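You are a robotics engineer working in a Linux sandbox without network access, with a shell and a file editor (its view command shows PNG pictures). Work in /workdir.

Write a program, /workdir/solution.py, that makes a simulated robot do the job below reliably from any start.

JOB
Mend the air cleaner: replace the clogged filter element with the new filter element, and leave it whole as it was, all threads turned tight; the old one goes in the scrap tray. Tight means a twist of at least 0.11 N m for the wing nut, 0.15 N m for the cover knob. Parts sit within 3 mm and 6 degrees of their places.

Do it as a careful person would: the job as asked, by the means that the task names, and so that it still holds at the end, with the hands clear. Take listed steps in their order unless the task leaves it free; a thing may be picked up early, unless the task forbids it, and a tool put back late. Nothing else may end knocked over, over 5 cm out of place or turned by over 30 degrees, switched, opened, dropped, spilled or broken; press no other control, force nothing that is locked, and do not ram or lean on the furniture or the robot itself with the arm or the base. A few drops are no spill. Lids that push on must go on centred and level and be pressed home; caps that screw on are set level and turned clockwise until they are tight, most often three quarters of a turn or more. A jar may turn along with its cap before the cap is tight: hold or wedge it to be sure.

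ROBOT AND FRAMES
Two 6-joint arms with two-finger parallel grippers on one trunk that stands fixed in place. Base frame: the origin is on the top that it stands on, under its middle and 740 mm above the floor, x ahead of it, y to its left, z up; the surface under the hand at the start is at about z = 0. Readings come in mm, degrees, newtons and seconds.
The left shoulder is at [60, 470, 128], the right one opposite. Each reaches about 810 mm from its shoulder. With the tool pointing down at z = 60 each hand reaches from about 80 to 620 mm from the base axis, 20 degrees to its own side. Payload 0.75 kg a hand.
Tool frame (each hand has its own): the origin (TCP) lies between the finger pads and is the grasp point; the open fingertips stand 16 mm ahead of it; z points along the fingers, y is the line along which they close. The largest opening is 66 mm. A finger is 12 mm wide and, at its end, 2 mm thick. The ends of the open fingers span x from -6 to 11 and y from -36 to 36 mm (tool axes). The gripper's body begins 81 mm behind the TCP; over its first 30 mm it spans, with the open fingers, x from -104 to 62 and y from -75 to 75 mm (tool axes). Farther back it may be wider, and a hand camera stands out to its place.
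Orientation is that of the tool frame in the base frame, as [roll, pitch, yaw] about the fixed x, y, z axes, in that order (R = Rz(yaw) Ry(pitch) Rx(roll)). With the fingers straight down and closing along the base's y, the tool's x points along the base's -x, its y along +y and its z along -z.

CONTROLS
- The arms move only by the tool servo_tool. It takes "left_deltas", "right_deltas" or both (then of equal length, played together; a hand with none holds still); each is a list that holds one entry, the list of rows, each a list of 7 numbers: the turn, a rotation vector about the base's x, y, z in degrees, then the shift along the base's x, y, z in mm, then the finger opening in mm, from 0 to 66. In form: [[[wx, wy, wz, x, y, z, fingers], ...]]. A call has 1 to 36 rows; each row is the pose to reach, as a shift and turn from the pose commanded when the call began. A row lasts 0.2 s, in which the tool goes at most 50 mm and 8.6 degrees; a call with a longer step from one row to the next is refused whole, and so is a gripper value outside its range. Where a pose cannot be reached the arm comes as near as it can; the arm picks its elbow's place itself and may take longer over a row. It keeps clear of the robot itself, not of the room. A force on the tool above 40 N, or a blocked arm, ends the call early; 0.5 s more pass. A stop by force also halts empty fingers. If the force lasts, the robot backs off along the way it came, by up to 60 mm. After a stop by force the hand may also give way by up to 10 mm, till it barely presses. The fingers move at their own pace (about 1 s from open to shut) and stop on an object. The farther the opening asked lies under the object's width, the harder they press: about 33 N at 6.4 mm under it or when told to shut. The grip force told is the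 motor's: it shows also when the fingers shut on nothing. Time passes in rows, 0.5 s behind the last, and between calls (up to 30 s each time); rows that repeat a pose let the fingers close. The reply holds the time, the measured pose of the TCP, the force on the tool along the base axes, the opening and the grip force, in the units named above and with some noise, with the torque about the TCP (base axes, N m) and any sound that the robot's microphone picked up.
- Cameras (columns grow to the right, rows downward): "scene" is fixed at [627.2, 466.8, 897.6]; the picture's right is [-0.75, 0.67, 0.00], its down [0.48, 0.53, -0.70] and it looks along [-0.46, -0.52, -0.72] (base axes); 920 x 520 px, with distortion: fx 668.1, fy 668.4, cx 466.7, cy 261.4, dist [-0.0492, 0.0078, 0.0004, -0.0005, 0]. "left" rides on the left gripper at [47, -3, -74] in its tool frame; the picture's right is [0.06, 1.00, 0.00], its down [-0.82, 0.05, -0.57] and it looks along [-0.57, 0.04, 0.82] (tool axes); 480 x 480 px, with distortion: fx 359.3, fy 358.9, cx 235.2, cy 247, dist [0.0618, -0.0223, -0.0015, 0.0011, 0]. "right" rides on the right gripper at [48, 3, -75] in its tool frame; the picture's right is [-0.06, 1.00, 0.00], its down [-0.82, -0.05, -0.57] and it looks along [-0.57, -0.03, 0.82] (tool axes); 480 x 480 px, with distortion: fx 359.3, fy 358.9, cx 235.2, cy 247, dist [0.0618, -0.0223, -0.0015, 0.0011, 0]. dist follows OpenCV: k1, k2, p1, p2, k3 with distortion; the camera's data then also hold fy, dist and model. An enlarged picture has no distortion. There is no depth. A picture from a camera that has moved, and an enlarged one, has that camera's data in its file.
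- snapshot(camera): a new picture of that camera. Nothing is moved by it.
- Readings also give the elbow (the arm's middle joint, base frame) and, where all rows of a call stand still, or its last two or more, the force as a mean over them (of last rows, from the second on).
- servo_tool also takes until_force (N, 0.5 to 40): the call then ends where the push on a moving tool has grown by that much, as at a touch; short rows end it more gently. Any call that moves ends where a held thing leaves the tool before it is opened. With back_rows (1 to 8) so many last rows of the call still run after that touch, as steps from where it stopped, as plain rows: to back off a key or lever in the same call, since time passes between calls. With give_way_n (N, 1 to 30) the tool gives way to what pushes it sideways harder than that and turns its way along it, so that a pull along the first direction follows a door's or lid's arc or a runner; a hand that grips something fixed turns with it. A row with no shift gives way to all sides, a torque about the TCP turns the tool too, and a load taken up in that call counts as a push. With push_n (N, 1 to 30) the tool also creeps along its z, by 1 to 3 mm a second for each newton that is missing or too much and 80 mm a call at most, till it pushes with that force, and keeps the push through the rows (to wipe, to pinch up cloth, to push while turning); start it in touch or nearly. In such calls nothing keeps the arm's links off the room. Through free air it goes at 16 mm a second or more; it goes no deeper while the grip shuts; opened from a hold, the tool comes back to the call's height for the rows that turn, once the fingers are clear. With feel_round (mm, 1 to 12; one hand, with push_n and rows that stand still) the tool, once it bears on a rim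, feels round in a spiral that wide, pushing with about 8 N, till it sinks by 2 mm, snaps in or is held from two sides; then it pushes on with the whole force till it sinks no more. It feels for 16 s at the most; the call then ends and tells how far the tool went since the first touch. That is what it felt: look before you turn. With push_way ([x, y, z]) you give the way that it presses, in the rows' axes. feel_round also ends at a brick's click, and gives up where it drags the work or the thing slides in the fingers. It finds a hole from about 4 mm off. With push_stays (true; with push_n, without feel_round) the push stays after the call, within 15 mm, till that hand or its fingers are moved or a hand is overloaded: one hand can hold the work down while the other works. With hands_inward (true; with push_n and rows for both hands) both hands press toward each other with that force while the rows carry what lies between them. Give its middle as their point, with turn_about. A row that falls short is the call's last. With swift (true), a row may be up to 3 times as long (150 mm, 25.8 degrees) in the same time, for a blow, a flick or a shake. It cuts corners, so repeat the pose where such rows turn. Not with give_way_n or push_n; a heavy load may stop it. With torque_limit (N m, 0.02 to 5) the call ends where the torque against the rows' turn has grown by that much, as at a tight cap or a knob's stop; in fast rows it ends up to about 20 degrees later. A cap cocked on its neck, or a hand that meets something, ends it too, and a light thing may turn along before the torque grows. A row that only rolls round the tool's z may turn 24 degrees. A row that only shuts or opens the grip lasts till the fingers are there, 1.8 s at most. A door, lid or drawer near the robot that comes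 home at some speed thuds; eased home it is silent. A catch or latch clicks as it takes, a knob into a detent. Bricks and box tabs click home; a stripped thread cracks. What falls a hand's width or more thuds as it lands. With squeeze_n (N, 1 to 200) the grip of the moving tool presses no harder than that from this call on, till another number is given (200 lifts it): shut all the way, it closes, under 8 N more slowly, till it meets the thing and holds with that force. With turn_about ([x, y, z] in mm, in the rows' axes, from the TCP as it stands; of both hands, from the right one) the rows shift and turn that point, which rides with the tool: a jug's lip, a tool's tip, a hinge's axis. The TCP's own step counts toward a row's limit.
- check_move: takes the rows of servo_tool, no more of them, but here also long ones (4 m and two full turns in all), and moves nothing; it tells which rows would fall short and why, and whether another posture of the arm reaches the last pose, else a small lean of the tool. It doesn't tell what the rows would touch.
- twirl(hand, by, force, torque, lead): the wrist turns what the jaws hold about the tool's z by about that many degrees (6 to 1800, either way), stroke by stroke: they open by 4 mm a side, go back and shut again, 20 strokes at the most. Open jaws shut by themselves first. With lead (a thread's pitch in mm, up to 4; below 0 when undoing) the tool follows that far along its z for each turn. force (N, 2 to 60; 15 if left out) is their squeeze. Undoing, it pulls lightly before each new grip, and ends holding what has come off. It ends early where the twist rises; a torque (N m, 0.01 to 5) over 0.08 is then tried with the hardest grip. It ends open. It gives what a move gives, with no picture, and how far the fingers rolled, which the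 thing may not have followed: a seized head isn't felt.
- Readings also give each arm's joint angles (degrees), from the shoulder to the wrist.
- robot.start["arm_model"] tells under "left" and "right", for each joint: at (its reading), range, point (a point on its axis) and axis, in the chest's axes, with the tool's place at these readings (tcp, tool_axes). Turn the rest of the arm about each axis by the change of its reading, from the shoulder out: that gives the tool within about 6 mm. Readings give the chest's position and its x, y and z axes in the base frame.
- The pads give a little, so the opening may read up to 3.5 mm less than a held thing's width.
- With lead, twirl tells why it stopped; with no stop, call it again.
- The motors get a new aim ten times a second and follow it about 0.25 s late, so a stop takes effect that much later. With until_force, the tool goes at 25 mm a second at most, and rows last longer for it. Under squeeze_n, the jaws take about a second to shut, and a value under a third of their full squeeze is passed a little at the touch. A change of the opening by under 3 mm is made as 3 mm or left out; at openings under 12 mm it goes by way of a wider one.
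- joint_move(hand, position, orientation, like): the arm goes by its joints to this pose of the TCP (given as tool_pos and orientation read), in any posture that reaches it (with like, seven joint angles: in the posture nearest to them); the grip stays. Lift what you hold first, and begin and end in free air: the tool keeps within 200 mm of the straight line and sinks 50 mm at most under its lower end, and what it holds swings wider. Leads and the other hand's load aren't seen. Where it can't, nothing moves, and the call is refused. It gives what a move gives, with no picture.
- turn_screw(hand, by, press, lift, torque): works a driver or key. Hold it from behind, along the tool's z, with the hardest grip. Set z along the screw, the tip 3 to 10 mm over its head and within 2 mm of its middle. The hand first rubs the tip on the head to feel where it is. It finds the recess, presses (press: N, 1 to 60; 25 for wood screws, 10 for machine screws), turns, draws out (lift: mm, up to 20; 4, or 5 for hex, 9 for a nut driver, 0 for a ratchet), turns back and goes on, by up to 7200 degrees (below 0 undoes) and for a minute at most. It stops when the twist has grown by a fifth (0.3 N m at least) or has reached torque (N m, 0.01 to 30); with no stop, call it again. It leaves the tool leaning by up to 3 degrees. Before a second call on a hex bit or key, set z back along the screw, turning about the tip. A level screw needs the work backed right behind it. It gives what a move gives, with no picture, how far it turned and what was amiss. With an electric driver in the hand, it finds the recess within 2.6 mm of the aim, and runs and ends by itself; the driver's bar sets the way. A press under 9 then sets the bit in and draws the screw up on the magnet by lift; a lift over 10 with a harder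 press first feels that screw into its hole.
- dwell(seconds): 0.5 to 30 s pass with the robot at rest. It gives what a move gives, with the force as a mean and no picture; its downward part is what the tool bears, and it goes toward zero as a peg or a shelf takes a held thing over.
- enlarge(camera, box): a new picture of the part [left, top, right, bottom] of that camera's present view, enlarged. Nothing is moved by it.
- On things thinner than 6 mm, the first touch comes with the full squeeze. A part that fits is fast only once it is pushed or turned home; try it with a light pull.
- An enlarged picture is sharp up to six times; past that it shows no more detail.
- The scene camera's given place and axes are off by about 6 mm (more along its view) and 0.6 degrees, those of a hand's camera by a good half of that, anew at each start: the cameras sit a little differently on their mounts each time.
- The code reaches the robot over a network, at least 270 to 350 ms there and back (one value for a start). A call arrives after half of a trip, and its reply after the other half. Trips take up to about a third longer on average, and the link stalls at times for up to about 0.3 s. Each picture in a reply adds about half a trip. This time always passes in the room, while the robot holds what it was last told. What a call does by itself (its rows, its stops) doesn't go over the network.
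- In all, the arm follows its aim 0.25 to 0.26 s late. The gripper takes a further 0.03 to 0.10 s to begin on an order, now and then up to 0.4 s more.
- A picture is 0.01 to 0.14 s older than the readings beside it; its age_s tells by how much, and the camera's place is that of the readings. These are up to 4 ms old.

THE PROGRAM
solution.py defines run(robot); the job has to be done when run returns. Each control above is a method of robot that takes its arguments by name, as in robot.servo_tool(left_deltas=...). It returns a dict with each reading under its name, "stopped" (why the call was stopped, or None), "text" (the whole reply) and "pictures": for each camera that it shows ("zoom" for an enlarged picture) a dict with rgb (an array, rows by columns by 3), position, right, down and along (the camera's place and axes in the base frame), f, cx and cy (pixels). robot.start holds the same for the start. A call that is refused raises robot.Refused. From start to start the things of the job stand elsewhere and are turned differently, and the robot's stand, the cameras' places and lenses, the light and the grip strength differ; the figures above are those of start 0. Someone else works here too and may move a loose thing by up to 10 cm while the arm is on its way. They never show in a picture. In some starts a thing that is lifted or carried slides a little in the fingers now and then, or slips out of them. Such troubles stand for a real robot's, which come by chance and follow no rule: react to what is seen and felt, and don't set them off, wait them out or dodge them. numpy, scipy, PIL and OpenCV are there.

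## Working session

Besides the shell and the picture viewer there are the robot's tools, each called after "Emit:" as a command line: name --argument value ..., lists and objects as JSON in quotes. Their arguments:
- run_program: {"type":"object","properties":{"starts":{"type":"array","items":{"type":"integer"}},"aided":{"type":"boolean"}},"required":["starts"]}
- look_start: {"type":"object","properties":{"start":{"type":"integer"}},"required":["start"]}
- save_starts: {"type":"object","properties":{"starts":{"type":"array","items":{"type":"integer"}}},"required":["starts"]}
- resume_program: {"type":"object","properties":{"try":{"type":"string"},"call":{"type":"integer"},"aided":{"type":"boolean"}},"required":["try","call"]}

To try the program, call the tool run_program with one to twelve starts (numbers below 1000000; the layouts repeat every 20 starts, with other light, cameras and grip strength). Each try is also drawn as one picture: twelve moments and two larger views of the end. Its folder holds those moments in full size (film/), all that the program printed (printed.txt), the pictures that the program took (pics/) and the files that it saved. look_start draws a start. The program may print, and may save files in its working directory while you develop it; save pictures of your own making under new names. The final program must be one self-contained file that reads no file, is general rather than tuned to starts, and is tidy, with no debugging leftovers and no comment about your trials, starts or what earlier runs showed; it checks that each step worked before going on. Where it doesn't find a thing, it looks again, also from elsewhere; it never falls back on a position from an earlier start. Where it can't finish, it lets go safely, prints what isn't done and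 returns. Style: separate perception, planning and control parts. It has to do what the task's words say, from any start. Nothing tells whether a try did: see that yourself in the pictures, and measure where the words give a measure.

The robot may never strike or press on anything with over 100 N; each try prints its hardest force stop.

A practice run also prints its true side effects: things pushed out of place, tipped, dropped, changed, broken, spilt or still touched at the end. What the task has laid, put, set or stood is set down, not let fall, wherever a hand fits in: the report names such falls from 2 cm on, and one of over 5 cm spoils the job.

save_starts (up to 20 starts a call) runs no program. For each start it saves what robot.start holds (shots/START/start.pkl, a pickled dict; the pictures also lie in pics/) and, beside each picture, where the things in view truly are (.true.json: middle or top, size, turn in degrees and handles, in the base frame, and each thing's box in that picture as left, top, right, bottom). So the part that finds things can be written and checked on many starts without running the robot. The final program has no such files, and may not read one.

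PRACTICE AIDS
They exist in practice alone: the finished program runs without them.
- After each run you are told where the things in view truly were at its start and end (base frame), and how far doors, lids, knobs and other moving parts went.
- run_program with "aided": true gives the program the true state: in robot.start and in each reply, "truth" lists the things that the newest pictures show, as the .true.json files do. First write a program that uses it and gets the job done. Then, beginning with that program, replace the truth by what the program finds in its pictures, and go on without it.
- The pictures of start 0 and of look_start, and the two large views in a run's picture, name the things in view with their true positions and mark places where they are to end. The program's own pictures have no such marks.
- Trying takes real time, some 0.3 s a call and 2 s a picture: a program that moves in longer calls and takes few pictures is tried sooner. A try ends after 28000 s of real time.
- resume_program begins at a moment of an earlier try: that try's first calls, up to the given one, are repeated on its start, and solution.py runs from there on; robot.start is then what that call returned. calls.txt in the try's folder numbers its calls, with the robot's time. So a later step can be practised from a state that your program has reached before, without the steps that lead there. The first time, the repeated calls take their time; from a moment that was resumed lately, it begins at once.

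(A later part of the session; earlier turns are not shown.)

```bash
cd /workdir && cat src/d_plan.py src/e_chain.py src/f_arm.py
```

```text
# ======================================================================
# Planning: free room on the bench
# ======================================================================

CELL = 5
CORNER = np.array([-300, -750])
TALL = 500.0


def hand_boxes(opening):
    """The room that a hand needs: least x, greatest x, half width (hand's axes) and height of the underside."""
    return [(-10, 10, opening / 2 + 8, -17), (-17, 15, opening / 2 + 18, 5), (-28, 24, opening / 2 + 34, 30),
            (20, 85, 32, 55), (-108, 60, 78, 76)]


def bench_opening(part):
    return min(66.0, part.width + 24)


class Bench:
    """The poses of the things on the bench, and a map of where bare wood has been seen."""

    def __init__(self):
        self.cells = np.moveaxis(np.mgrid[:200, :300], 0, -1) * CELL + CORNER
        self.bare = np.zeros(self.cells.shape[:2], bool)
        self.covered = np.zeros_like(self.bare)
        self.places = {}

    def _cells_under(self, view, mask):
        """The cells that the marked pixels of a view show, without specks."""
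        points = np.c_[self.cells.reshape(-1, 2), np.zeros(self.bare.size)]
        pixels = view.pixels(points).astype(np.float32).reshape(self.cells.shape)
        marked = cv2.remap(mask.astype(np.float32), pixels, None, cv2.INTER_LINEAR) > 0.5
        steep = np.linalg.norm(self.cells - view.camera[:2, 3], axis=2) < 1.8 * view.camera[2, 3]
        return cv2.morphologyEx((marked & steep).astype(np.uint8), cv2.MORPH_OPEN, np.ones((3, 3))) > 0

    def _footprint(self, points):
        mask = np.zeros(self.bare.shape, np.uint8)
        cv2.fillConvexPoly(mask, cv2.convexHull(np.round((points[:, :2] - CORNER)[:, ::-1] / CELL).astype(np.int32)), 1)
        return mask

    def _pieces(self, without=()):
        return [piece for thing, where in self.places.items() if thing not in without
                for piece in placed(thing.shape, where)]

    def add_view(self, view):
        self.bare |= self._cells_under(view, view.likeness("wood"))

    def surprises(self, view, position):
        """The cells around a position that were bare but now show something that is not on the map."""
        unknown = (view.likeness("wood") < 0.5) & ~view.hidden & (view.paint(self._pieces([RESERVED]), 10) < 0)
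        return self._cells_under(view, unknown) & self.bare & (np.linalg.norm(self.cells - position[:2], axis=2) < 120)

    def put(self, thing, where):
        """Note where a thing has been seen, if it has. The bench counts as bare under it and right around it."""
        if where is not None:
            self.places[thing] = where
            self.covered |= cv2.dilate(self._footprint(carried(where, corners_of(thing.shape))), np.ones((9, 9))) > 0

    def obstacles(self, *without):
        """Points (x, y, height) of the things. Where no bare wood has been seen, something tall is taken to stand."""
        bare = cv2.morphologyEx((self.bare | self.covered).astype(np.uint8), cv2.MORPH_CLOSE, np.ones((7, 7)))
        heights = np.where(bare, 0.0, TALL)
        for piece in self._pieces(without):
            heights = np.maximum(heights, self._footprint(piece.points) * piece.points[:, 2].max())
        return np.c_[self.cells[heights > 0], heights[heights > 0]]


def clearance(obstacles, hand, boxes):
    """The least sideways distance from the boxes of a hand to what stands higher than their undersides."""
    near = obstacles[np.abs(obstacles[:, :2] - hand[:2, 3]).max(axis=1) < 180]
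    x, y = ((near[:, :2] - hand[:2, 3]) @ hand[:2, :2]).T
    return min(np.min(np.maximum.reduce([low - x, x - high, np.abs(y) - half])[near[:, 2] > hand[2, 3] + underside],
                      initial=60.0) for low, high, half, underside in boxes)


def plan_grip(obstacles, arm, part, where, wanted):
    """The hand's pose for a part at that place: as clear as can be, and near the wanted heading."""
    position = where[:3, 3] + [0, 0, part.hold]
    headings = yaw_of(where) + np.array([0, 180]) if part.period == 180 else wanted + np.arange(-90, 91, 15)
    hands = [downward(position, heading) for heading in headings]
    return max((hand for hand in hands if abs(arm.twist(hand)) < 160), key=lambda hand: (
        min(15.0, clearance(obstacles, hand, hand_boxes(bench_opening(part))))
        - abs(wrapped(heading_of(hand) - wanted)) / 30))


def can_take(arm, part, position, margin=0):
    top = position + [0, 0, part.hold + 66]
    return arm.reach_left(top) > margin and norm((top - arm.shoulder)[:2]) > 130 + 10 * margin


def plan_place(obstacles, arms, part, heading, near):
    """A roomy place for a part, close to a point, where each of the arms can take it."""
    length, width, _ = np.ptp(corners_of(part.shape), axis=0)
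    room = 60 if part.height > 60 else 35
    outline = [(-length / 2, length / 2, width / 2, -TALL)]
    positions = np.array([[x, y, 0.0] for x in range(40, 500, 10) for y in range(-400, 401, 10)])
    best, best_score = None, -np.inf
    for position in positions[np.argsort(np.linalg.norm(positions - near, axis=1))]:
        distance = norm(position - near)
        if -distance < best_score:
            break
        if not all(can_take(arm, part, position, 8) for arm in arms):
            continue
        hands = [downward(position + [0, 0, part.hold], arm.facing(position, heading)) for arm in arms]
        free = min(clearance(obstacles, hand, hand_boxes(bench_opening(part))) for hand in hands)
        apart = clearance(obstacles, hands[0], outline)
        score = 20 * min(0, free - 15) + 8 * min(0, apart - room) - distance
        if free > 0 and apart > 8 and score > best_score:
            best, best_score = upright(position, heading), score
    if best is None:
        raise Trouble(f"there is no room for the {part.name}")
    return best


# ======================================================================
# Control: one arm
# ======================================================================

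JOINTS = [0, 1, 3, 4, 5, 6]  # those of the readings that move
SWING, SHOULDER, ELBOW, WRIST = 0, 1, 2, [3, 4, 5]
PADS = pose([3.0, 0, 0])  # the middle of the pads in the tool's axes; "hand" poses are those of this point


class Chain:
    """Kinematics of one arm."""

    def __init__(self, start, side):
        model = start["arm_model"][side]
        chest = pose(start["chest position"], axes_of(start["chest axes"]))
        self.zero = np.array(model["at"])[JOINTS]
        self.points = carried(chest, np.array(model["point"])[JOINTS])
        self.axes = np.array(model["axis"])[JOINTS] @ chest[:3, :3].T
        self.axes /= np.linalg.norm(self.axes, axis=1, keepdims=True)
        self.hand = chest @ pose(model["tcp"], axes_of(model["tool_axes"])) @ PADS
        self.span = norm(self.points[2] - self.points[1]) + norm(self.points[4] - self.points[2])
        self.hand_length = norm(self.hand[:3, 3] - self.points[4])

    def forward(self, angles):
        """The hand's pose, and its step for one degree of each joint."""
        link, axes, points = np.eye(4), [], []
        for axis, point, angle in zip(self.axes, self.points, angles - self.zero):
            axes.append(link[:3, :3] @ axis)
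            points.append(carried(link, point))
            spin = turn(axis * angle)
            link = link @ pose(point - spin @ point, spin)
        hand = link @ self.hand
        shifts = np.radians(np.cross(axes, hand[:3, 3] - np.array(points)))
        return hand, np.vstack([shifts.T, np.array(axes).T])

    def solve(self, hand, guess):
        """Joint angles near the guess for a hand pose."""
        angles = np.array(guess, float)
        for _ in range(30):
            reached, slopes = self.forward(angles)
            step = np.linalg.lstsq(slopes, gap(reached, hand), rcond=1e-6)[0]
            angles += step * min(1.0, 20 / (np.abs(step).max() + 1e-9))
            if np.abs(step).max() < 1e-3:
                break
        return angles


class Arm:
    """Moves one hand in true coordinates, against the errors of its readings and the friction of its joints."""

    def __init__(self, robot, side):
        self.robot, self.side = robot, side
        self.chain = Chain(robot.start, side)
        self._note(robot.start)
        self.ways = np.zeros(6)
        self.drag = {1: [6.0], -1: [4.0]}
        self.command, self.adrift = self.read, True  # adrift: the robot's commanded pose is only roughly known
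        self.opening = self.width
        self.errors = np.zeros(13)
        self.told_mount = inverse(self.read) @ View(robot.start["pictures"][side]).camera
        self.mount = None
        self.gains = None
        self.part, self.held = None, None

    def _note(self, reply):
        def reading(name):
            return np.array(reply[f"{self.side}_{name}"], float)

        axes = Rotation.from_euler("xyz", reading("orientation"), degrees=True).as_matrix()
        self.read = pose(reading("tool_pos"), axes) @ PADS
        self.posture = reading("joint angles")
        self.angles = self.chain.solve(self.read, self.posture[JOINTS])
        self.width = float(reading("width"))
        self.force = reading("contact_force")
        self.torque = reading("torque")
        self.stopped = reply["stopped"]
        self.fell_short = "out of reach" in reply["text"]

    def true_pose(self, angles, errors=None):
        """The hand's true pose at joint angles as they are read."""
        errors = self.errors if errors is None else errors
        hand = nudged(self.chain.forward(angles + errors[:6])[0], errors[6:9])
        return hand @ pose([*errors[9:11], 0], turn([*errors[11:13], 0]))

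    @property
    def hand(self):
        return self.true_pose(self.angles)

    @property
    def shoulder(self):
        return self.chain.points[1] + self.errors[6:9]

    def bearing(self, position):
        """The direction from the shoulder to a position."""
        x, y, _ = position - self.shoulder
        return np.degrees(np.arctan2(y, x))

    def facing(self, position, yaw):
        """Of the two headings along a yaw, the one that leads away from the shoulder."""
        bearing = self.bearing(position)
        return bearing + wrapped(yaw - bearing, 180)

    def twist(self, hand):
        return wrapped(heading_of(hand) - self.bearing(hand[:3, 3]))

    def reach_left(self, position):
        """How much farther the arm could stretch with the fingers straight down at a position."""
        return self.chain.span - norm(position + [0, 0, self.chain.hand_length] - self.shoulder)

    def within_reach(self, hand):
        """The pose, drawn toward the shoulder as far as needed."""
        inward = -3 * along(self.bearing(hand[:3, 3]))
        for _ in range(100):
            if self.reach_left(hand[:3, 3]) < 8:
                hand = nudged(hand, inward)
        return hand

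    def fit_errors(self, sightings):
        """Explain sightings (joint angles, true pose) by offsets of the joints, the base and the hand."""
        spread = np.r_[[3] * 6, 25, 25, 3, 1, 1, 0.3, 0.3]

        def misses(errors):
            gaps = [gap(self.true_pose(angles, errors), true) for angles, true in sightings]
            return np.r_[np.ravel(gaps / np.repeat([0.3, 0.12], 3)), errors / spread]

        self.errors = least_squares(misses, self.errors, loss="soft_l1", f_scale=2, x_scale=spread).x

    def _angles_for(self, hand, guess):
        """Joint angles, as they will read, for a true pose."""
        plain = hand @ inverse(pose([*self.errors[9:11], 0], turn([*self.errors[11:13], 0])))
        return self.chain.solve(nudged(plain, -self.errors[6:9]), guess + self.errors[:6]) - self.errors[:6]

    def _aim(self, angles):
        return self.chain.forward(angles)[0]

    def _lag(self):
        return self.chain.solve(self.command, self.angles) - self.angles

    def _lead(self, angles, ways):
        """How far the aim of each joint has to lead it to turn it one way (1), the other (-1) or not at all (0)."""
        lever = norm((self._aim(angles)[:3, 3] - self.chain.points[1])[:2])
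        sag = np.array([0.03, -lever / 405, -0.35, 0, -0.1, 0.03])
        friction = np.array([0.15, lever / 590, 0.36, 0.12, 0.16, 0.15])
        return sag + ways * friction

    def play(self, commands, **options):
        """Run through commanded poses. Tells whether the rows ran to their end."""
        rows, last = [], self.command @ inverse(PADS)
        for command in commands:
            step = gap(last, command @ inverse(PADS))
            count = int(max(norm(step[:3]) / 48, norm(step[3:]) / (25 if options.get("swift") else 8.4))) + 1
            rows += [nudged(last, step * (k + 1) / count) for k in range(count)]
            last = rows[-1]
        for first in range(0, len(rows), 36):
            start = self.command @ inverse(PADS)
            deltas = [[*np.roll(gap(start, row), 3).tolist(), float(self.opening)] for row in rows[first:first + 36]]
            self._note(self.robot.servo_tool(**{f"{self.side}_deltas": [deltas]}, **options))
            self.command = rows[first:first + 36][-1] @ PADS
            if self.stopped or self.fell_short:
                lag = np.clip(0 if self.stopped else self._lag(), self._lead(self.angles, -1), self._lead(self.angles, 1))
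                self.command, self.adrift = self._aim(self.angles + lag), True
            if self.stopped:
                break
        if self.part and (self.width < 1.5 or "left the tool" in (self.stopped or "")):
            part, self.part = self.part, None
            raise Trouble(f"the {part.name} left the fingers")
        return not self.stopped

    def anchor(self):
        """In free air, tell the robot the commanded pose outright if the two have come apart."""
        if self.adrift:
            tool = self.command @ inverse(PADS)
            angles = Rotation.from_matrix(tool[:3, :3]).as_euler("xyz", degrees=True)
            try:
                self._note(self.robot.joint_move(hand=self.side, position=tool[:3, 3].tolist(),
                                                 orientation=angles.tolist(), like=self.posture.tolist()))
            except self.robot.Refused:
                return
            self.adrift = bool(self.stopped)

    def _follow(self, hands, **options):
        """Go through true poses, leading each joint by its friction."""
        commands, angles = [], self.angles
        for hand in hands:
            earlier, angles = angles, self._angles_for(hand, angles)
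            self.ways = np.clip((angles - earlier) / 0.06, -1, 1)
            commands.append(self._aim(angles + self._lead(angles, self.ways)))
        return self.play(commands, **options)

    def travel(self, *hands, opening=None, pace=7):
        """Go through free air by way of these poses, never rolling the wrist through its end stop."""
        self.opening = self.opening if opening is None else opening
        path = [self.hand]
        for end in hands:
            start = path[-1]
            leans = [inverse(downward(p[:3, 3], heading_of(p))) @ p for p in (start, end)]
            lean = gap(*leans)[3:]
            swing = self.twist(end) - self.twist(start) + wrapped(self.bearing(end[:3, 3]) - self.bearing(start[:3, 3]))
            count = int(max(norm(end[:3, 3] - start[:3, 3]) / 30, (abs(swing) + norm(lean)) / pace)) + 1
            path += [downward(start[:3, 3] * (1 - share) + end[:3, 3] * share, heading_of(start) + swing * share)
                     @ nudged(leans[0], np.r_[0, 0, 0, lean * share]) for share in np.arange(1, count + 1) / count]
        if not self._follow(path[1:], swift=pace > 8):
            raise Trouble(f"the {self.side} hand was stopped on its way")

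    def _slopes(self):
        return self.chain.forward(self.angles + self.errors[:6])[1]

    def _turns(self, shift, joints):
        """Turns of only these joints for a short step, true in place and as near as can be in direction."""
        weights, turns = np.repeat([1, 0.2], 3), np.zeros(6)
        turns[joints] = np.linalg.lstsq(self._slopes()[:, joints] * weights[:, None], shift * weights, rcond=None)[0]
        return turns

    def _step(self, turns, ways=None):
        """Turn the joints a little. One that has stuck so far keeps part of the lead that it had."""
        self.ways = np.sign(turns) * (np.abs(turns) > 0.04) if ways is None else ways
        edge = self._lead(self.angles, self.ways)
        beyond = self._lag() - edge
        return self.play([self._aim(self.angles + turns + edge + 0.6 * beyond * (self.ways * beyond >= 0))])

    def _note_drag(self, way):
        """After a rise (way 1) or descent (-1) through free air, note the force that the joints' friction shows as."""
        if np.all((self.ways * self._slopes()[2] * way)[[SHOULDER, ELBOW]] > 0):
            self.drag[way] = self.drag[way][-6:] + [-way * self.force[2]]

    def hover(self, target, height):
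        """Come down the last 21 mm to a height over the target, with the hand set true, ready to glide."""
        for above in (14, 7, 0):
            shift = gap(self.hand, nudged(target, [0, 0, height + above]))
            shift[2] = min(shift[2], -3)
            turns = self._turns(shift, [SWING, SHOULDER, ELBOW, *WRIST])
            if self._step(turns if abs(turns[SWING]) > 0.15 else self._turns(shift, [SHOULDER, ELBOW, *WRIST])):
                self._note_drag(-1)

    def rise(self, height):
        """Go straight up through free air."""
        count = int(height / 12) + 1
        if self._follow([nudged(self.hand, [0, 0, height * (k + 1) / count]) for k in range(count)]):
            self._note_drag(1)

    def _steering(self, target):
        """The step to a pose. A hand that has come to lean is held by something and is not steered sideways."""
        error = gap(self.hand, target)
        error[:2] *= ramp(norm(error[3:5]), 3.5, 2.5)
        return error

    def glide(self, target, longest=7.0, force=5.0):
        """Rise or sink to a pose in steps that each make up for the sideways error of the last.

        Shoulder and elbow never turn back, so that their friction shows as a steady force.
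        Returns how far short of the target's height the hand was held up by a force beyond that, or 0.
        """
        way, earlier = int(np.sign(target[2, 3] - self.hand[2, 3])), []
        for _ in range(60):
            error = self._steering(target)
            left = error[2] * way
            if left < 0.7:
                return 0.0
            pushed = earlier and -way * self.force[2] > np.median(self.drag[way]) + force
            if pushed or (len(earlier) > 3 and earlier[-4] - left < 0.5):
                break
            earlier.append(left)
            shift = np.r_[np.clip(error[:2], -3, 3), way * left / np.ceil(left / longest), 0.4 * error[3:5], error[5]]
            onward = way * np.sign(self._slopes()[2])
            turns = self._turns(shift, [SHOULDER, ELBOW, *WRIST])
            turns = self._turns(shift, [j for j in (SHOULDER, ELBOW) if turns[j] * onward[j] > 0] + WRIST)
            ways = np.sign(turns) * (np.abs(turns) > 0.04)
            ways[[SHOULDER, ELBOW]] = onward[[SHOULDER, ELBOW]]
            if not self._step(turns, ways):
                break
        return max(0.0, (target[2, 3] - self.hand[2, 3]) * way)

    def trim(self, target, within=0.45):
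        """Bring the hand right over or under a pose by the wrist alone, which has the least friction."""
        for _ in range(6):
            error = self._steering(target) * [1, 1, 0, 0, 0, 1]
            if norm(error[:2]) < within:
                return
            self._step(self._turns(error, WRIST))

    def relax(self):
        """Stop pushing on whatever the hand touches."""
        self.play([self._aim(self.angles + self._lead(self.angles, 0))])

    def grip(self, opening, squeeze=200):
        self.opening = opening
        self.play([self.command], squeeze_n=squeeze)

    def grasp(self, part, where):
        """Shut the fingers on a part that lies at that pose."""
        self.grip(0, part.squeeze)
        if abs(self.width - part.width) > 3:
            raise Trouble(f"the fingers missed the {part.name}")
        held = inverse(self.hand) @ where
        yaw = yaw_of(where) - heading_of(self.hand)
        yaw = yaw - wrapped(yaw, 180) if part.bulky else yaw if part.period else 0
        self.part, self.held = part, pose(held[:3, 3] * [1, 0, 1], np.diag([-1.0, 1.0, -1.0]) @ turn([0, 0, yaw]))

    def pose_for(self, where, heading):
        """The hand's pose, near that heading, that brings the held part to a place."""
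        spin = heading - heading_of(where @ inverse(self.held))
        spin -= wrapped(spin, 180) if self.part.bulky else 0
        return where @ upright([0, 0, 0], spin) @ inverse(self.held)

    @property
    def load(self):
        """The pose of the held part."""
        return self.hand @ self.held

    def release(self, opening):
        self.part = None
        self.relax()
        self.grip(opening)

    def roll(self, axis, angle, rise=0.0, press=0.0, pace=7.5, **options):
        """Turn the hand about an upright axis, anticlockwise as seen from above, aiming press mm too low."""
        start, count = self.hand, int(abs(angle) / pace) + 1
        return self._follow([
            pose(axis + turn([0, 0, angle * share]) @ (start[:3, 3] - axis) + [0, 0, rise * share - press],
                 turn([0, 0, angle * share]) @ start[:3, :3])
            for share in np.arange(1, count + 1) / count], swift=pace > 8, **options)

    def wind(self, angle):
        """Turn the hand's aim clockwise a little further. Returns the torque against that."""
        self.play([self.command @ pose(axes=turn([0, 0, angle]))])
        return self.torque[2]

    def look(self):
        """A view from the hand's camera, with the fingers masked."""
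        view = View(self.robot.snapshot(camera=self.side)["pictures"][self.side], self.gains)
        self.gains = view.gains
        self.read = view.camera @ inverse(self.told_mount)
        self.angles = self.chain.solve(self.read, self.angles)
        if self.mount is None:
            self.mount = fit_mount(view, self.told_mount, self.width)
        view.camera = self.hand @ self.mount
        view.hide(placed(fingers(self.width) + finger_roots(self.width), self.hand))
        return view
```

```bash
cd /workdir && sed -n 1,290p src/g_job.py
```

```text
# ======================================================================
# The job
# ======================================================================

LOOSELY = (10, 10, 10, 3, 3, 6)
CLEAR_HEIGHT = 140.0
NOT_HOME = 3.0  # a part that sits higher than this over its seat has not gone on


class Workplace:
    """Takes the two arms about the bench and keeps track of what lies where."""

    def __init__(self, robot):
        self.robot = robot
        self.arms = [Arm(robot, side) for side in ("left", "right")]
        self.bench = Bench()
        self.busy = None  # the arm that is out over the bench
        self.arm = self.cleaner = self.axis = self.heading = None

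    # ---- Moving about ----

    def other(self, arm):
        return self.arms[arm is self.arms[0]]

    @staticmethod
    def station(arm, ahead, inward, swing):
        side = np.sign(arm.shoulder[1])
        return downward(arm.shoulder + [ahead, -side * inward, 170], -side * swing)

    def withdraw(self, arm):
        """Take a hand to its own side of the bench."""
        self.fly(arm, self.station(arm, 160, 90, 45))
        self.busy = None

    def fly(self, arm, hand, opening=None):
        """Go to a pose by way of a height at which the hand and its load clear everything."""
        if self.busy is self.other(arm):
            self.withdraw(self.busy)
        self.busy, start = arm, arm.hand
        height = CLEAR_HEIGHT + (arm.part.hold if arm.part else 25)
        route = []
        if norm((hand - start)[:2, 3]) > 15 or abs(arm.twist(hand) - arm.twist(start)) > 15:
            route = [arm.within_reach(nudged(end, [0, 0, height - end[2, 3]]))
                     for end in (start, hand) if end[2, 3] < height - 2]
        arm.travel(*route, hand, opening=None if arm.part else opening)
        arm.anchor()

    def approach(self, arm, hand, height, opening=None):
        self.fly(arm, nudged(hand, [0, 0, height + 21]), opening)
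        arm.hover(hand, height)

    # ---- Looking about ----

    def view_from(self, arm, hand):
        self.fly(arm, arm.within_reach(hand), 66)
        view = arm.look()
        if arm.part:
            view.hide(placed(arm.part.shape, arm.load), 20)
        return view

    def view_of(self, arm, where, swing=0):
        """A view from above of a place on the bench."""
        heading = arm.bearing(where[:3, 3]) + swing
        return self.view_from(arm, downward(np.r_[where[:2, 3], 220] - 65 * along(heading), heading))

    def lookouts(self, arm):
        """Views of an arm's half of the bench."""
        for ahead, inward in ((110, 80), (280, 90), (250, 300), (90, 270)):
            yield self.view_from(arm, self.station(arm, ahead, inward, 90))

    def first_views(self):
        yield View(self.robot.snapshot(camera="scene")["pictures"]["scene"])
        for arm in self.arms:
            yield from self.lookouts(arm)

    def search_views(self, arm, near):
        for swing in (0, 70, -70):
            yield self.view_of(arm, near, swing)
        for each in (arm, self.other(arm)):
            yield from self.lookouts(each)

    def survey(self):
        """Find the things, choose the arm that works on the cleaner and learn the errors of both arms."""
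        for arm in self.arms:
            self.withdraw(arm)
        cleaner = spare = None
        for view in self.first_views():
            cleaner = find(view, CLEANER, spread=LOOSELY) if cleaner is None else cleaner
            spare = find(view, NEW_ELEMENT, spread=LOOSELY) if spare is None else spare
            if cleaner is not None and spare is not None:
                break
        else:
            raise Trouble("the air cleaner or the new filter element is nowhere to be seen")
        self.axis = cleaner[:3, 3] * [1, 1, 0]
        self.cleaner = upright(self.axis, yaw_of(cleaner))
        self.arm = max(self.arms, key=lambda arm: min(arm.reach_left(self.axis), arm.reach_left(spare[:3, 3])))
        self.heading = self.arm.facing(self.axis, yaw_of(cleaner))
        self.bench.put(CLEANER, self.cleaner)
        self.bench.put(NEW_ELEMENT, spare)
        for arm in (self.other(self.arm), self.arm):
            self.calibrate(arm)
            for view in self.lookouts(arm):
                self.bench.add_view(view)
                for thing in (NEW_ELEMENT, TRAY):
                    self.bench.put(thing, find(view, thing, self.bench.places.get(thing)))
        self.bench.places[POST] = pose(self.arm.errors[6:9])
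        if TRAY not in self.bench.places and self.take_stock(self.other(self.arm), self.cleaner, [TRAY]):
            raise Trouble("the scrap tray is nowhere to be seen")

    def calibrate(self, arm):
        """Look at the cleaner from several sides and fit the arm's errors to how it shows."""
        ahead, side = arm.facing(self.axis, self.heading), np.sign(arm.shoulder[1])
        posts = [(0, 110, 215), (25, 180, 185), (-25, 170, 185)]
        if arm is self.arm:
            posts += [(-45, 45, 190), (0, 20, 172), (70, 25, 185), (120, 40, 185), (155, 20, 172)]
        sightings = []
        for swing, back, z in posts:
            heading = ahead + side * swing
            view = self.view_from(arm, downward(self.axis - back * along(heading) + [0, 0, z], heading))
            radius = 15 if len(sightings) > 1 else 70
            seen = locate(view, CLEANER.shape, self.cleaner, radius, 0 if sightings else 30, LOOSELY)
            if convincing(seen):
                sightings.append((arm.angles, self.cleaner @ inverse(seen.pose) @ arm.hand))
                arm.fit_errors(sightings)
                view.camera = arm.hand @ arm.mount
                self.bench.add_view(view)
        if len(sightings) < 0.6 * len(posts):
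            raise Trouble(f"the {arm.side} hand's camera does not make out the air cleaner")

    def loose_things(self):
        return [thing for thing in (TRAY, *PARTS) if thing in self.bench.places]

    def take_stock(self, arm, near, things):
        """Look around a place, then over the whole bench, till these things are found. Returns those that are not."""
        for view in self.search_views(arm, near):
            found = {thing: find(view, thing, self.bench.places.get(thing, near)) for thing in things}
            for thing, where in found.items():
                self.bench.put(thing, where)
            self.bench.add_view(view)
            things = [thing for thing in things if found[thing] is None]
            if not things:
                break
        return things

    def checked(self, arm, plan):
        """Plan a place on the bench and look at it; plan anew if something has been moved there."""
        for _ in range(3):
            where = plan()
            surprises = self.bench.surprises(self.view_of(arm, where), where[:3, 3])
            if not surprises.any():
                return where
            self.bench.bare &= ~surprises
            self.take_stock(arm, where, self.loose_things())
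        return plan()

    def see_on_bench(self, view, thing):
        """The pose of a thing, which is sought where it was last seen and else anywhere in the view."""
        last = self.bench.places[thing]
        seen = locate(view, thing.shape, last, 12, thing.period)
        where = seen.pose if convincing(seen) else find(view, thing, last)
        if where is None:
            raise Trouble(f"the {thing.name} is not where it was")
        self.bench.put(thing, where)
        return where

    def see_held(self, arm):
        """Measure how the held part lies in the fingers. Tells whether that is anything like it should."""
        part, view = arm.part, arm.look()
        if norm(arm.load[:2, 3] - self.axis[:2]) < 10:
            view.hide(self.stud_over(part, arm.load[2, 3]))
        for rocking in (3, 0.3):  # a slight lean shows too poorly to be believed
            seen = locate(view, part.shape, arm.load, 6, 0 if part.bulky else min(part.period, 72),
                          (3, 1, 2, 0.3, rocking, 1 if part.bulky else 6))
            if norm(gap(arm.load, seen.pose)[3:5]) > 4:
                break
        if convincing(seen):
            arm.held = inverse(arm.hand) @ seen.pose
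        return convincing(seen)

    def stud_over(self, part, z):
        """What sticks out of a part that sits at that height."""
        return placed(stud(z + (8 if part is NUT else part.height)), self.cleaner)

    # ---- Picking up and putting down ----

    def grip_at(self, arm, part, where, heading=None):
        heading = arm.facing(self.axis, self.heading) if heading is None else heading
        return plan_grip(self.bench.obstacles(part, RESERVED), arm, part, where, heading)

    def pick(self, arm, part):
        """Take a part from the bench. What lies out of an arm's reach is brought nearer by the other arm."""
        where = self.checked(arm, lambda: self.bench.places[part])
        if not can_take(arm, part, where[:3, 3]):
            if not can_take(self.other(arm), part, where[:3, 3]):
                raise Trouble(f"the {part.name} is out of reach")
            self.pick(self.other(arm), part)
            self.park(self.other(arm))
        for _ in range(4):
            aim = self.grip_at(arm, part, self.bench.places[part])
            self.approach(arm, aim, 40, bench_opening(part))
            hand = self.grip_at(arm, part, self.see_on_bench(arm.look(), part), heading_of(aim))
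            if norm(gap(aim, hand)[:3]) < 8 and abs(gap(aim, hand)[5]) < 10:
                break
        else:
            raise Trouble(f"the hand does not get over the {part.name}")
        if arm.glide(nudged(hand, [0, 0, 6]), longest=9) > 0:
            raise Trouble(f"the fingers ran into something at the {part.name}")
        if arm.glide(nudged(hand, [0, 0, -2 if part is WASHER else 0]), longest=3, force=3) > 0:
            arm.relax()
        where = self.see_on_bench(arm.look(), part)
        if norm((where - arm.hand)[:2, 3]) > 4:
            raise Trouble(f"the {part.name} has been moved")
        arm.grasp(part, where)
        del self.bench.places[part]
        arm.rise(40)

    def set_down(self, arm, where):
        """Stand the held part at a place and let go of it."""
        part = arm.part
        heading = heading_of(self.grip_at(arm, part, where))
        self.approach(arm, arm.pose_for(where, heading), 20)
        lies_well = self.see_held(arm)
        hand = arm.pose_for(where, heading)
        if lies_well and arm.glide(nudged(hand, [0, 0, 7])) > 7:
            raise Trouble(f"something is in the way of the {part.name}")
        arm.glide(nudged(hand, [0, 0, -8]), longest=3, force=3.5)
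        self.bench.put(part, upright([*arm.load[:2, 3], where[2, 3]], yaw_of(arm.load)))
        arm.release(bench_opening(part))
        arm.rise(40)
        self.see_on_bench(arm.look(), part)

    def taker_of(self, part):
        """The arm that takes a part from the bench to where it is to end."""
        if part is OLD_ELEMENT:
            return max(self.arms, key=lambda arm: arm.reach_left(self.bench.places[TRAY][:3, 3]))
        return self.arm

    def room_for(self, arm, part):
        """A place near the cleaner where an arm can put a part down for the arm that is to take it."""
        obstacles = self.bench.obstacles(RESERVED if part is OLD_ELEMENT else None)
        if self.taker_of(part) is arm:
            return plan_place(obstacles, [arm], part, self.heading, self.axis - 60 * along(self.heading))
        return plan_place(obstacles, self.arms, part, self.heading, self.axis * [1, 0, 0])

    def park(self, arm):
        part = arm.part
        self.set_down(arm, self.checked(arm, lambda: self.room_for(arm, part)))


class Job(Workplace):
    """The work on the cleaner's stud, and the order of the steps."""

    def __init__(self, robot):
        super().__init__(robot)
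        self.raised = dict.fromkeys(PARTS, 0.0)  # how far above its seat a part sits while it is on the stud
        self.homes = {}  # where each part showed on the stud, seen from the hand that was about to take it
        self.to_do = ([("take off", self.remove, part) for part in (KNOB, COVER, NUT, WASHER, SEAL, OLD_ELEMENT)]
                      + [("fit", self.install, part) for part in (NEW_ELEMENT, SEAL, WASHER, NUT, COVER, KNOB)]
                      + [("scrap", self.scrap, OLD_ELEMENT)])

    # ---- Seeing parts on the stud ----

    def height_of(self, part):
        return part.seat + max(0.0, self.raised[part])

    def sight_on_stud(self, view, part, z):
        """The pose of a part that is taken to sit on the stud at that height, and how far off that it shows."""
        seen = locate(view, part.shape, nudged(self.cleaner, [0, 0, z]), 4, 0 if part.bulky else part.period,
                      (1.5, 1.5, 1.5, 0.5, 0.5, 4))
        return seen.pose, norm(seen.pose[:3, 3] - self.axis - [0, 0, z]) if convincing(seen) else np.inf

    def see_on_stud(self, part):
        view = self.arm.look()
        view.hide(self.stud_over(part, self.height_of(part)))
        where, miss = self.sight_on_stud(view, part, self.height_of(part))
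        if miss > 5:
            raise Trouble(f"the {part.name} is not in its place")
        return where

    def seek_on_stud(self, part):
        """Tells whether a part is on the stud at any height, and notes that height."""
        expected = self.height_of(part)
        for swing in (0, 40):
            heading = self.heading + swing * np.sign(self.arm.shoulder[1])
            z = max(STUD_TIP + 12, expected + part.hold + 35)
            view = self.view_from(self.arm, downward(self.axis + [0, 0, z], heading))
            view.hide(self.stud_over(part, expected))
            miss, z = self.sight_on_stud(view, part, expected)[1], expected
```

```bash
cd /workdir && sed -n 290,545p src/g_job.py; cat src/z_run.py; cat dev/hook.py dev/m_job.py dev/build.sh dev/lg.sh
```

```text
            miss, z = self.sight_on_stud(view, part, expected)[1], expected
            if miss > 3:
                others = np.arange(part.seat, STUD_TIP - part.bore + 3, 6)
                miss, z = min([(miss - 1, z)] + [(self.sight_on_stud(view, part, z)[1], z) for z in others])
            if miss < 4:
                self.raised[part] = z - part.seat
                return True
        return False

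    def see_sleeve(self):
        self.fly(self.arm, downward(self.axis - 15 * along(self.heading) + [0, 0, 125], self.heading), 66)
        view = self.arm.look()
        view.hide(placed(stud(OLD_ELEMENT.seat), self.cleaner))
        seen = locate(view, SLEEVE.shape, nudged(self.cleaner, [0, 0, OLD_ELEMENT.seat]), 6, 0, (3, 3, 0.5, 0.3, 0.3, 3))
        if not convincing(seen):
            raise Trouble("the foam sleeve is not in its place")
        return seen.pose

    # ---- Off the stud and onto it ----

    def over_stud(self, part, heading):
        return downward(self.axis + [0, 0, self.height_of(part) + part.hold], heading)

    def grasp_on_stud(self, part):
        arm, hand = self.arm, self.over_stud(part, self.heading)
        self.approach(arm, hand, 28, part.opening)
        hand[:2, 3] = (hand[:2, 3] + self.see_on_stud(part)[:2, 3]) / 2
        arm.glide(nudged(hand, [0, 0, 7]))
        if arm.glide(hand, longest=3.5) > 3:
            raise Trouble(f"the fingers ran into something at the {part.name}")
        where = self.see_on_stud(part)
        self.homes.setdefault(part, where)
        arm.grasp(part, upright([*where[:2, 3], self.height_of(part)], yaw_of(where)))

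    def lift_off(self, arm):
        """Draw the held part up off the stud, if it is on it. Tells whether it is free."""
        if norm(arm.load[:2, 3] - self.axis[:2]) > 15 or arm.load[2, 3] > STUD_TIP + 6:
            return True
        top = arm.pose_for(upright([*arm.load[:2, 3], STUD_TIP + 9], yaw_of(arm.load)), heading_of(arm.hand))
        return arm.glide(top, longest=8, force=10) < 3

    def slide_on(self, part, heading, home):
        """Lower the held part over the stud, feeling round in a spiral wherever it catches."""
        arm, level, count = self.arm, STUD_TIP - part.bore, 0
        self.raised[part] = THREAD_LENGTH if part in TIGHT else 0.0
        rest = self.height_of(part)

        def hand(z):
            offset = 0.8 * np.sqrt(count) * along(137.5 * count)
            return arm.pose_for(upright(np.r_[home[:2, 3], z] + offset, yaw_of(home)), heading)

        for _ in range(24):
            error, reached = gap(arm.hand, hand(level)), np.inf
            if norm(error[:2]) > 4 or norm(error[3:]) > 2.2:
                level = STUD_TIP - part.bore
                self.lift_off(arm)
                self.approach(arm, hand(level), 13)
            else:
                arm.glide(hand(level + 4.5), longest=4.5)
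                arm.trim(hand(level + 4.5))
                arm.glide(hand(rest - 5), longest=3.5, force=4)
                reached = arm.load[2, 3]
                if reached > rest + NOT_HOME:
                    level, count = reached, (count + 1) % 9 if reached > level - 4 else 0
                    arm.glide(hand(level + 9), longest=9, force=10)
            if not self.see_held(arm):
                raise Trouble(f"the {part.name} lies askew in the fingers")
            if max(reached, arm.load[2, 3] - NOT_HOME) <= rest + NOT_HOME:
                return
        raise Trouble(f"the {part.name} does not go on")

    # ---- Threads ----

    def sweep(self):
        """The least and greatest heading of a screwing stroke. They keep the wrist off its stops and the post."""
        bearing = self.arm.bearing(self.axis)
        middle = bearing - np.clip(bearing, -65, 65)
        return middle - 90, middle + 90

    def sweep_heading(self):
        return self.arm.bearing(self.axis) + self.arm.twist(self.arm.hand)

    def grasp_to_turn(self, part, way):
        """Take a fresh hold of the knob or the nut, to turn it anticlockwise (way 1) or clockwise (-1)."""
        arm, start = self.arm, self.sweep()[way < 0]
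        hand = self.over_stud(part, start)
        if norm((hand - arm.hand)[:3, 3]) > 15 or arm.opening != part.opening:
            self.approach(arm, hand, 14, part.opening)
        else:
            arm.travel(nudged(hand, [0, 0, 12]), pace=20)
        where = upright(self.axis + [0, 0, self.height_of(part)], start)
        if part is NUT:
            wings = yaw_of(self.see_on_stud(NUT))
            heading = start + way * max(-10, (way * (wings - start) + 20) % 180 - 20)
            hand, where = self.over_stud(part, heading), upright(where[:3, 3], wings)
            if abs(heading - start) > 8:
                arm.travel(nudged(hand, [0, 0, 16]), pace=20)
            arm.grip(23)
        if arm.glide(hand, longest=4) > 3.5:
            raise Trouble(f"the fingers ran into something at the {part.name}")
        if arm.hand[2, 3] < hand[2, 3] - 2.5:
            arm.glide(hand, longest=4)
        arm.grasp(part, where)

    def follows_pull(self):
        return self.arm.glide(nudged(self.arm.hand, [0, 0, 5]), longest=2, force=5) == 0

    def unscrew(self, part):
        """Turn a part until it comes free, and keep hold of it."""
        arm = self.arm
        for _ in range(24):
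            self.grasp_to_turn(part, 1)
            angle = self.sweep()[1] - self.sweep_heading()
            if not arm.roll(self.axis, angle, PITCH * angle / 360, pace=15):
                raise Trouble(f"the hand was stopped while it turned the {part.name}")
            self.raised[part] = min(self.raised[part] + PITCH * angle / 360, THREAD_LENGTH)
            if self.raised[part] > 4.4 and self.follows_pull():
                return
            arm.release(part.opening)
            if part not in self.homes and self.raised[part] > 2.5:
                self.homes[part] = self.see_on_stud(part)
        raise Trouble(f"the {part.name} does not come off")

    def screw_tight(self, part):
        arm, (end, _) = self.arm, self.sweep()
        while self.raised[part] > -3 * PITCH:
            fresh = arm.part is not None
            if not fresh:
                self.grasp_to_turn(part, -1)
            start = self.sweep_heading()
            pace = 5 if self.raised[part] < 1.7 else 7.5 if fresh else 15
            ran = arm.roll(self.axis, end - start, PITCH * (end - start) / 360, 3 if fresh else 0, pace, torque_limit=0.12)
            tight = not ran and self.wind_up(part, end - 10)
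            if fresh and part is KNOB and self.follows_pull():
                raise Trouble("the cover knob has not caught its thread")
            self.raised[part] -= PITCH * max(start - self.sweep_heading(), 30) / 360
            arm.release(part.opening)
            if tight:
                return
        raise Trouble(f"the {part.name} does not get tight")

    def wind_up(self, part, end):
        """Turn on in small steps. Tells whether the twist has come to well over what counts as tight."""
        peak = 0.0
        for _ in range(50):
            if self.sweep_heading() < end:
                break
            torque = self.arm.wind(4)
            peak = max(peak, torque)
            if peak > TIGHT[part] + 0.19 or (peak > TIGHT[part] + 0.1 and torque < 0.6 * peak):
                return True
        return False

    # ---- The steps ----

    def remove(self, part):
        if part in self.bench.places:
            return
        if part.bulky:
            self.checked(self.arm, lambda: self.room_for(self.arm, part))
        if part in TIGHT:
            self.unscrew(part)
        else:
            self.grasp_on_stud(part)
        if not self.lift_off(self.arm):
            raise Trouble(f"the {part.name} sticks on the stud")
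        self.park(self.arm)

    def install(self, part):
        arm = self.arm
        if self.raised[part] > NOT_HOME:
            self.remove(part)
        if part in self.bench.places:
            home = self.homes.get(part, self.cleaner)
            if part is NEW_ELEMENT:
                home = upright(self.homes[OLD_ELEMENT][:3, 3], yaw_of(self.see_sleeve()))
            self.pick(arm, part)
            self.slide_on(part, self.sweep()[1] if part in TIGHT else self.heading, home)
        if part in TIGHT:
            self.screw_tight(part)
        elif arm.part:
            arm.release(part.opening)
        arm.rise(25)
        if not self.seek_on_stud(part) or self.raised[part] > NOT_HOME:
            raise Trouble(f"the {part.name} has not gone home")

    def in_tray(self, part):
        """Look for the tray. Tells whether a part has been set down inside it."""
        arm = self.taker_of(part)
        if self.take_stock(arm, self.bench.places[TRAY], [TRAY]):
            raise Trouble("the scrap tray is nowhere to be seen")
        offset = (inverse(self.bench.places[TRAY]) @ self.bench.places[part])[:2, 3]
        return self.bench.places[part][2, 3] > TRAY_FLOOR / 2 and np.all(np.abs(offset) < 40)

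    def scrap(self, part):
        for _ in range(3):
            if self.in_tray(part):
                return
            arm = self.taker_of(part)
            self.pick(arm, part)
            self.set_down(arm, nudged(self.bench.places[TRAY], [0, 0, TRAY_FLOOR]))
        raise Trouble(f"the {part.name} does not get into the tray")

    # ---- Mishaps ----

    def free_hand(self, arm):
        """Put down whatever a hand holds, or leave it on the stud if it is fast there."""
        if arm.part and self.lift_off(arm):
            self.park(arm)
        elif arm.opening == 0:
            arm.release(min(66.0, arm.width + 16))

    @staticmethod
    def let_go(arm):
        """Lower what a hand still holds till it rests on something, and open the fingers."""
        if arm.part:
            arm.glide(nudged(arm.hand, [0, 0, -arm.hand[2, 3]]), longest=5)
            arm.release(66)

    def recover(self, part):
        """Free the hands and find out where the part and all else is now."""
        arm = self.busy or self.arm
        near = self.bench.places.get(part, arm.hand)
        for each in (arm, self.other(arm)):
            self.free_hand(each)
        if part in self.bench.places or not self.seek_on_stud(part):
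            if part in self.take_stock(arm, near, list({part, *self.loose_things()})):
                raise Trouble(f"the {part.name} is nowhere to be seen")

    def attempt(self, step, part, tries=6):
        for count in range(tries):
            try:
                if count:
                    self.recover(part)
                return step(part)
            except Trouble:
                if count == tries - 1:
                    raise

    def mend(self):
        self.survey()
        self.bench.places[RESERVED] = self.room_for(self.arm, OLD_ELEMENT)
        while self.to_do:
            self.attempt(*self.to_do[0][1:])
            self.to_do.pop(0)

    def leave(self):
        """Let go safely and take both hands away."""
        for arm in sorted(self.arms, key=lambda arm: arm is not self.busy):
            for action in (self.free_hand, self.let_go, self.withdraw):
                try:
                    action(arm)
                except (Trouble, self.robot.Refused) as trouble:
                    print(f"While clearing the {arm.side} hand: {trouble}.")


def run(robot):
    job = Job(robot)
    try:
        job.mend()
    except (Trouble, robot.Refused) as trouble:
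        print(f"Stopped because {trouble}.")
        print("Not done: " + "; ".join(f"{verb} the {part.name}" for verb, _, part in job.to_do) + ".")
    job.leave()


# ---- dev hook ----
import pickle as _pk, sys as _sys
np.set_printoptions(precision=2, suppress=True, linewidth=200)
LOG=[]; _F=open('dev.txt','w'); RESUME=None; CUTAT=-1
def say(*a):
    print(' '.join(' '.join(str(x).split()) for x in a),file=_F,flush=True)
class Spy:
    def __init__(s,robot):
        s.r=robot; s.start=robot.start; s.Refused=robot.Refused; s.n=0; s.t=0; s.old=[]
        if RESUME:
            import glob
            rec=_pk.load(open(glob.glob('/workdir/runs/%s*/replies.pkl'%RESUME[0])[0],'rb')); s.start=rec[0]; s.old=rec[1:RESUME[1]+1]
        s.rec=[s.start]; s.truth=s.start.get('truth',[]); s.known={t['name']:t for t in s.truth}; SPY[:]=[s]
    def __getattr__(s,name):
        def f(**kw):
            if s.n==CUTAT and not CUT: CUT.append(1); say('===== cut'); raise Cut()
            r=s.old[s.n] if s.n<len(s.old) else getattr(s.r,name)(**kw)
            s.n+=1; s.rec.append(r)
            if 'truth' in r and r.get('pictures'): s.truth=r['truth']; s.known.update({t['name']:t for t in s.truth})
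            s.t=r.get('time',s.t); s.last=r
            return r
        return f
SPY=[]; CUT=[]
class Cut(BaseException): pass
def truth(robot,name):
    for t in robot.known.values():
        if name in t['name']: return t
def tr(robot,*names):
    for t in robot.truth:
        if any(n in t['name'] for n in names): say('   TRUE',t['name'],t.get('centre'),'yaw',t['yaw'],'tilt',t.get('tilt'),t.get('foot_top_z'))
_play=Arm.play
def play(s,rows,**o):
    ok=_play(s,rows,**o); T=s.hand; f=_sys._getframe(1); st=[]
    while f and len(st)<4 and f.f_code.co_name not in('run','<module>'):
        if f.f_code.co_name not in('_step','_follow'): st.append(f.f_code.co_name)
        f=f.f_back
    snd=[l for l in s.robot.last['text'].split('\n') if l and not l.startswith(('left_','right_','chest','time','stops so','stopped')) and 'joints allow' not in l]
    say(s.robot.n,'t%.0f'%s.robot.t,s.side[0],'<'.join(st[:3]),np.round(T[:3,3],1),'h%.0f'%heading_of(T),'tl%.1f'%tilt_of(T),'lag',np.round(s._lag()[[1,2,4]],1),'F',np.round(s.force).astype(int),'Tz',s.torque[2],'w',s.width,(s.stopped or '')[:110],snd or '')
    return ok
Arm.play=play
_look=Arm.look
_anchor=Arm.anchor
def anchor(s):
    a=s.adrift; b=s.hand; _anchor(s)
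    if a: say(s.robot.n,'t%.0f'%s.robot.t,s.side[0],'ANCHOR moved',np.round(gap(b,s.hand),1),'adrift',s.adrift,'lag',s._lag())
Arm.anchor=anchor
def callers(k=3,skip=('_step','_follow','<genexpr>','<listcomp>')):
    f=_sys._getframe(2); st=[]
    while f and len(st)<k and f.f_code.co_name not in('run','<module>'):
        if f.f_code.co_name not in skip: st.append(f.f_code.co_name)
        f=f.f_back
    return '<'.join(st)
def look(s):
    v=_look(s); v.n=s.robot.n
    LOG.append(dict(n=s.robot.n,side=s.side,truth=s.robot.last.get('truth'),camera=v.camera,mount=s.mount,hand=s.hand,read=s.read,width=s.width,by=callers(),tag=s.part.name if s.part else '',gains=v.gains,frame=frame(),seen=[]))
    return v
JOB=[]
def frame():
    """true frame -> the program's frame"""
    if not JOB or JOB[0].cleaner is None: return np.eye(4)
    if len(JOB)<2:
        t=truth(SPY[0],'cleaner cover')
        if not t: return np.eye(4)
        y=yaw_of(JOB[0].cleaner); JOB.append(JOB[0].cleaner@inverse(upright([*t['centre'][:2],0],y+wrapped(t['yaw']-y,180)))); say('frame',gap(np.eye(4),JOB[1]))
    return JOB[1]
THINGS=(*PARTS,SLEEVE,TRAY)
_locate=locate
def locate(view,shape,guess,*a,**k):
    r=_locate(view,shape,guess,*a,**k); p=next((p for p in THINGS if p.shape is shape),None)
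    name=p.name if p else 'stack'; t=truth(SPY[0],'cleaner cover' if name=='cover' else name) if SPY else None; d=''
    if t and t in SPY[0].truth and r.support:
        h=(p.height if p else 30)/2; c=carried(inverse(frame()),carried(r.pose,[0,0,h])); per=p.period if p else 180
        d='ERR %s yaw %.1f tilt %.1f/%s'%(np.round(c-t['centre'],1),wrapped(yaw_of(inverse(frame())@r.pose)-t['yaw'],per) if per else 0,tilt_of(r.pose),t.get('tilt'))
    if r.support and (min(r[1:3])>.5 or 'find' not in callers(1)) or 'find' not in callers(1): say('   SEE',name,callers(2),'c%.2f s%.2f v%.2f'%r[1:4],np.round(r.pose[:3,3],1),'moved',np.round(gap(guess,r.pose),1),d)
    if LOG and getattr(view,'n',0)==LOG[-1]['n']: LOG[-1]['seen'].append((name,guess,r.pose,r[1:3],a,k))
    return r
_ji=Job.__init__
def _j(s,robot): JOB[:]=[s]; _ji(s,robot)
Job.__init__=_j
_ti=Trouble.__init__
def _t(s,*a): say('!!! TROUBLE',callers(4),*a); Exception.__init__(s,*a)
Trouble.__init__=_t
TAG=['']
Arm.look=look
def save(): _pk.dump(LOG,open('log.pkl','wb')); JOB and _pk.dump(dict(bare=JOB[0].bench.bare,things={k.name:[tuple(p) for p in placed(k.shape,v)] for k,v in JOB[0].bench.places.items()},errors=[a.errors for a in JOB[0].arms],cleaner=JOB[0].cleaner),open('bench.pkl','wb')); _pk.dump(SPY[0].rec,open('replies.pkl','wb'))
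_sur=Bench.surprises
def sur(s,view,p):
    r=_sur(s,view,p)
    if r.any(): say('!!! SURPRISE',callers(4),'view',view.n,'cells',r.sum(),'at',s.cells[r].mean(0),'near',p)
    return r
Bench.surprises=sur
_att=Job.attempt
def att(s,step,part):
    say('=== STEP',step.__name__,part.name,'call',s.robot.n,'t',s.robot.t); r=_att(s,step,part)
    if step.__name__=='install':
        for t in s.robot.truth:
            if any(k in t['name'] for k in ('element','sleeve','washer','nut','cover')) and norm(carried(frame(),t['centre'])[:2]-s.axis[:2])<20:
                say('   END',t['name'],np.round(carried(frame(),t['centre'])-s.axis,1),'yaw',t['yaw'],'tilt',t.get('tilt'))
    return r
Job.attempt=att
def run(robot):
    robot=Spy(robot)
    try:
        j=Job(robot)
        try: j.mend(); say('DONE',robot.t)
        except (Trouble,robot.Refused) as t: say('FAILED',t)
        j.leave()
    finally: save()
cd /workdir; cat src/[a-y]_*.py "$@" > solution.py
# lg.sh RUN_START FROM TO : compact log
awk -v a=$2 -v b=$3 '/^[0-9]+ t/{n=$1} n>=a && n<=b' /workdir/runs/$1/dev.txt | sed -E 's/ t[0-9]+ [lr] / /; s/<(attempt|att)//g; s/lag \[[^]]*\] //; s/Tz [-0-9.]+ //; s/\[ /[/g; s/stopped in row [0-9]+ \([a-z ]+\): //' | cut -c1-${4:-150}
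```

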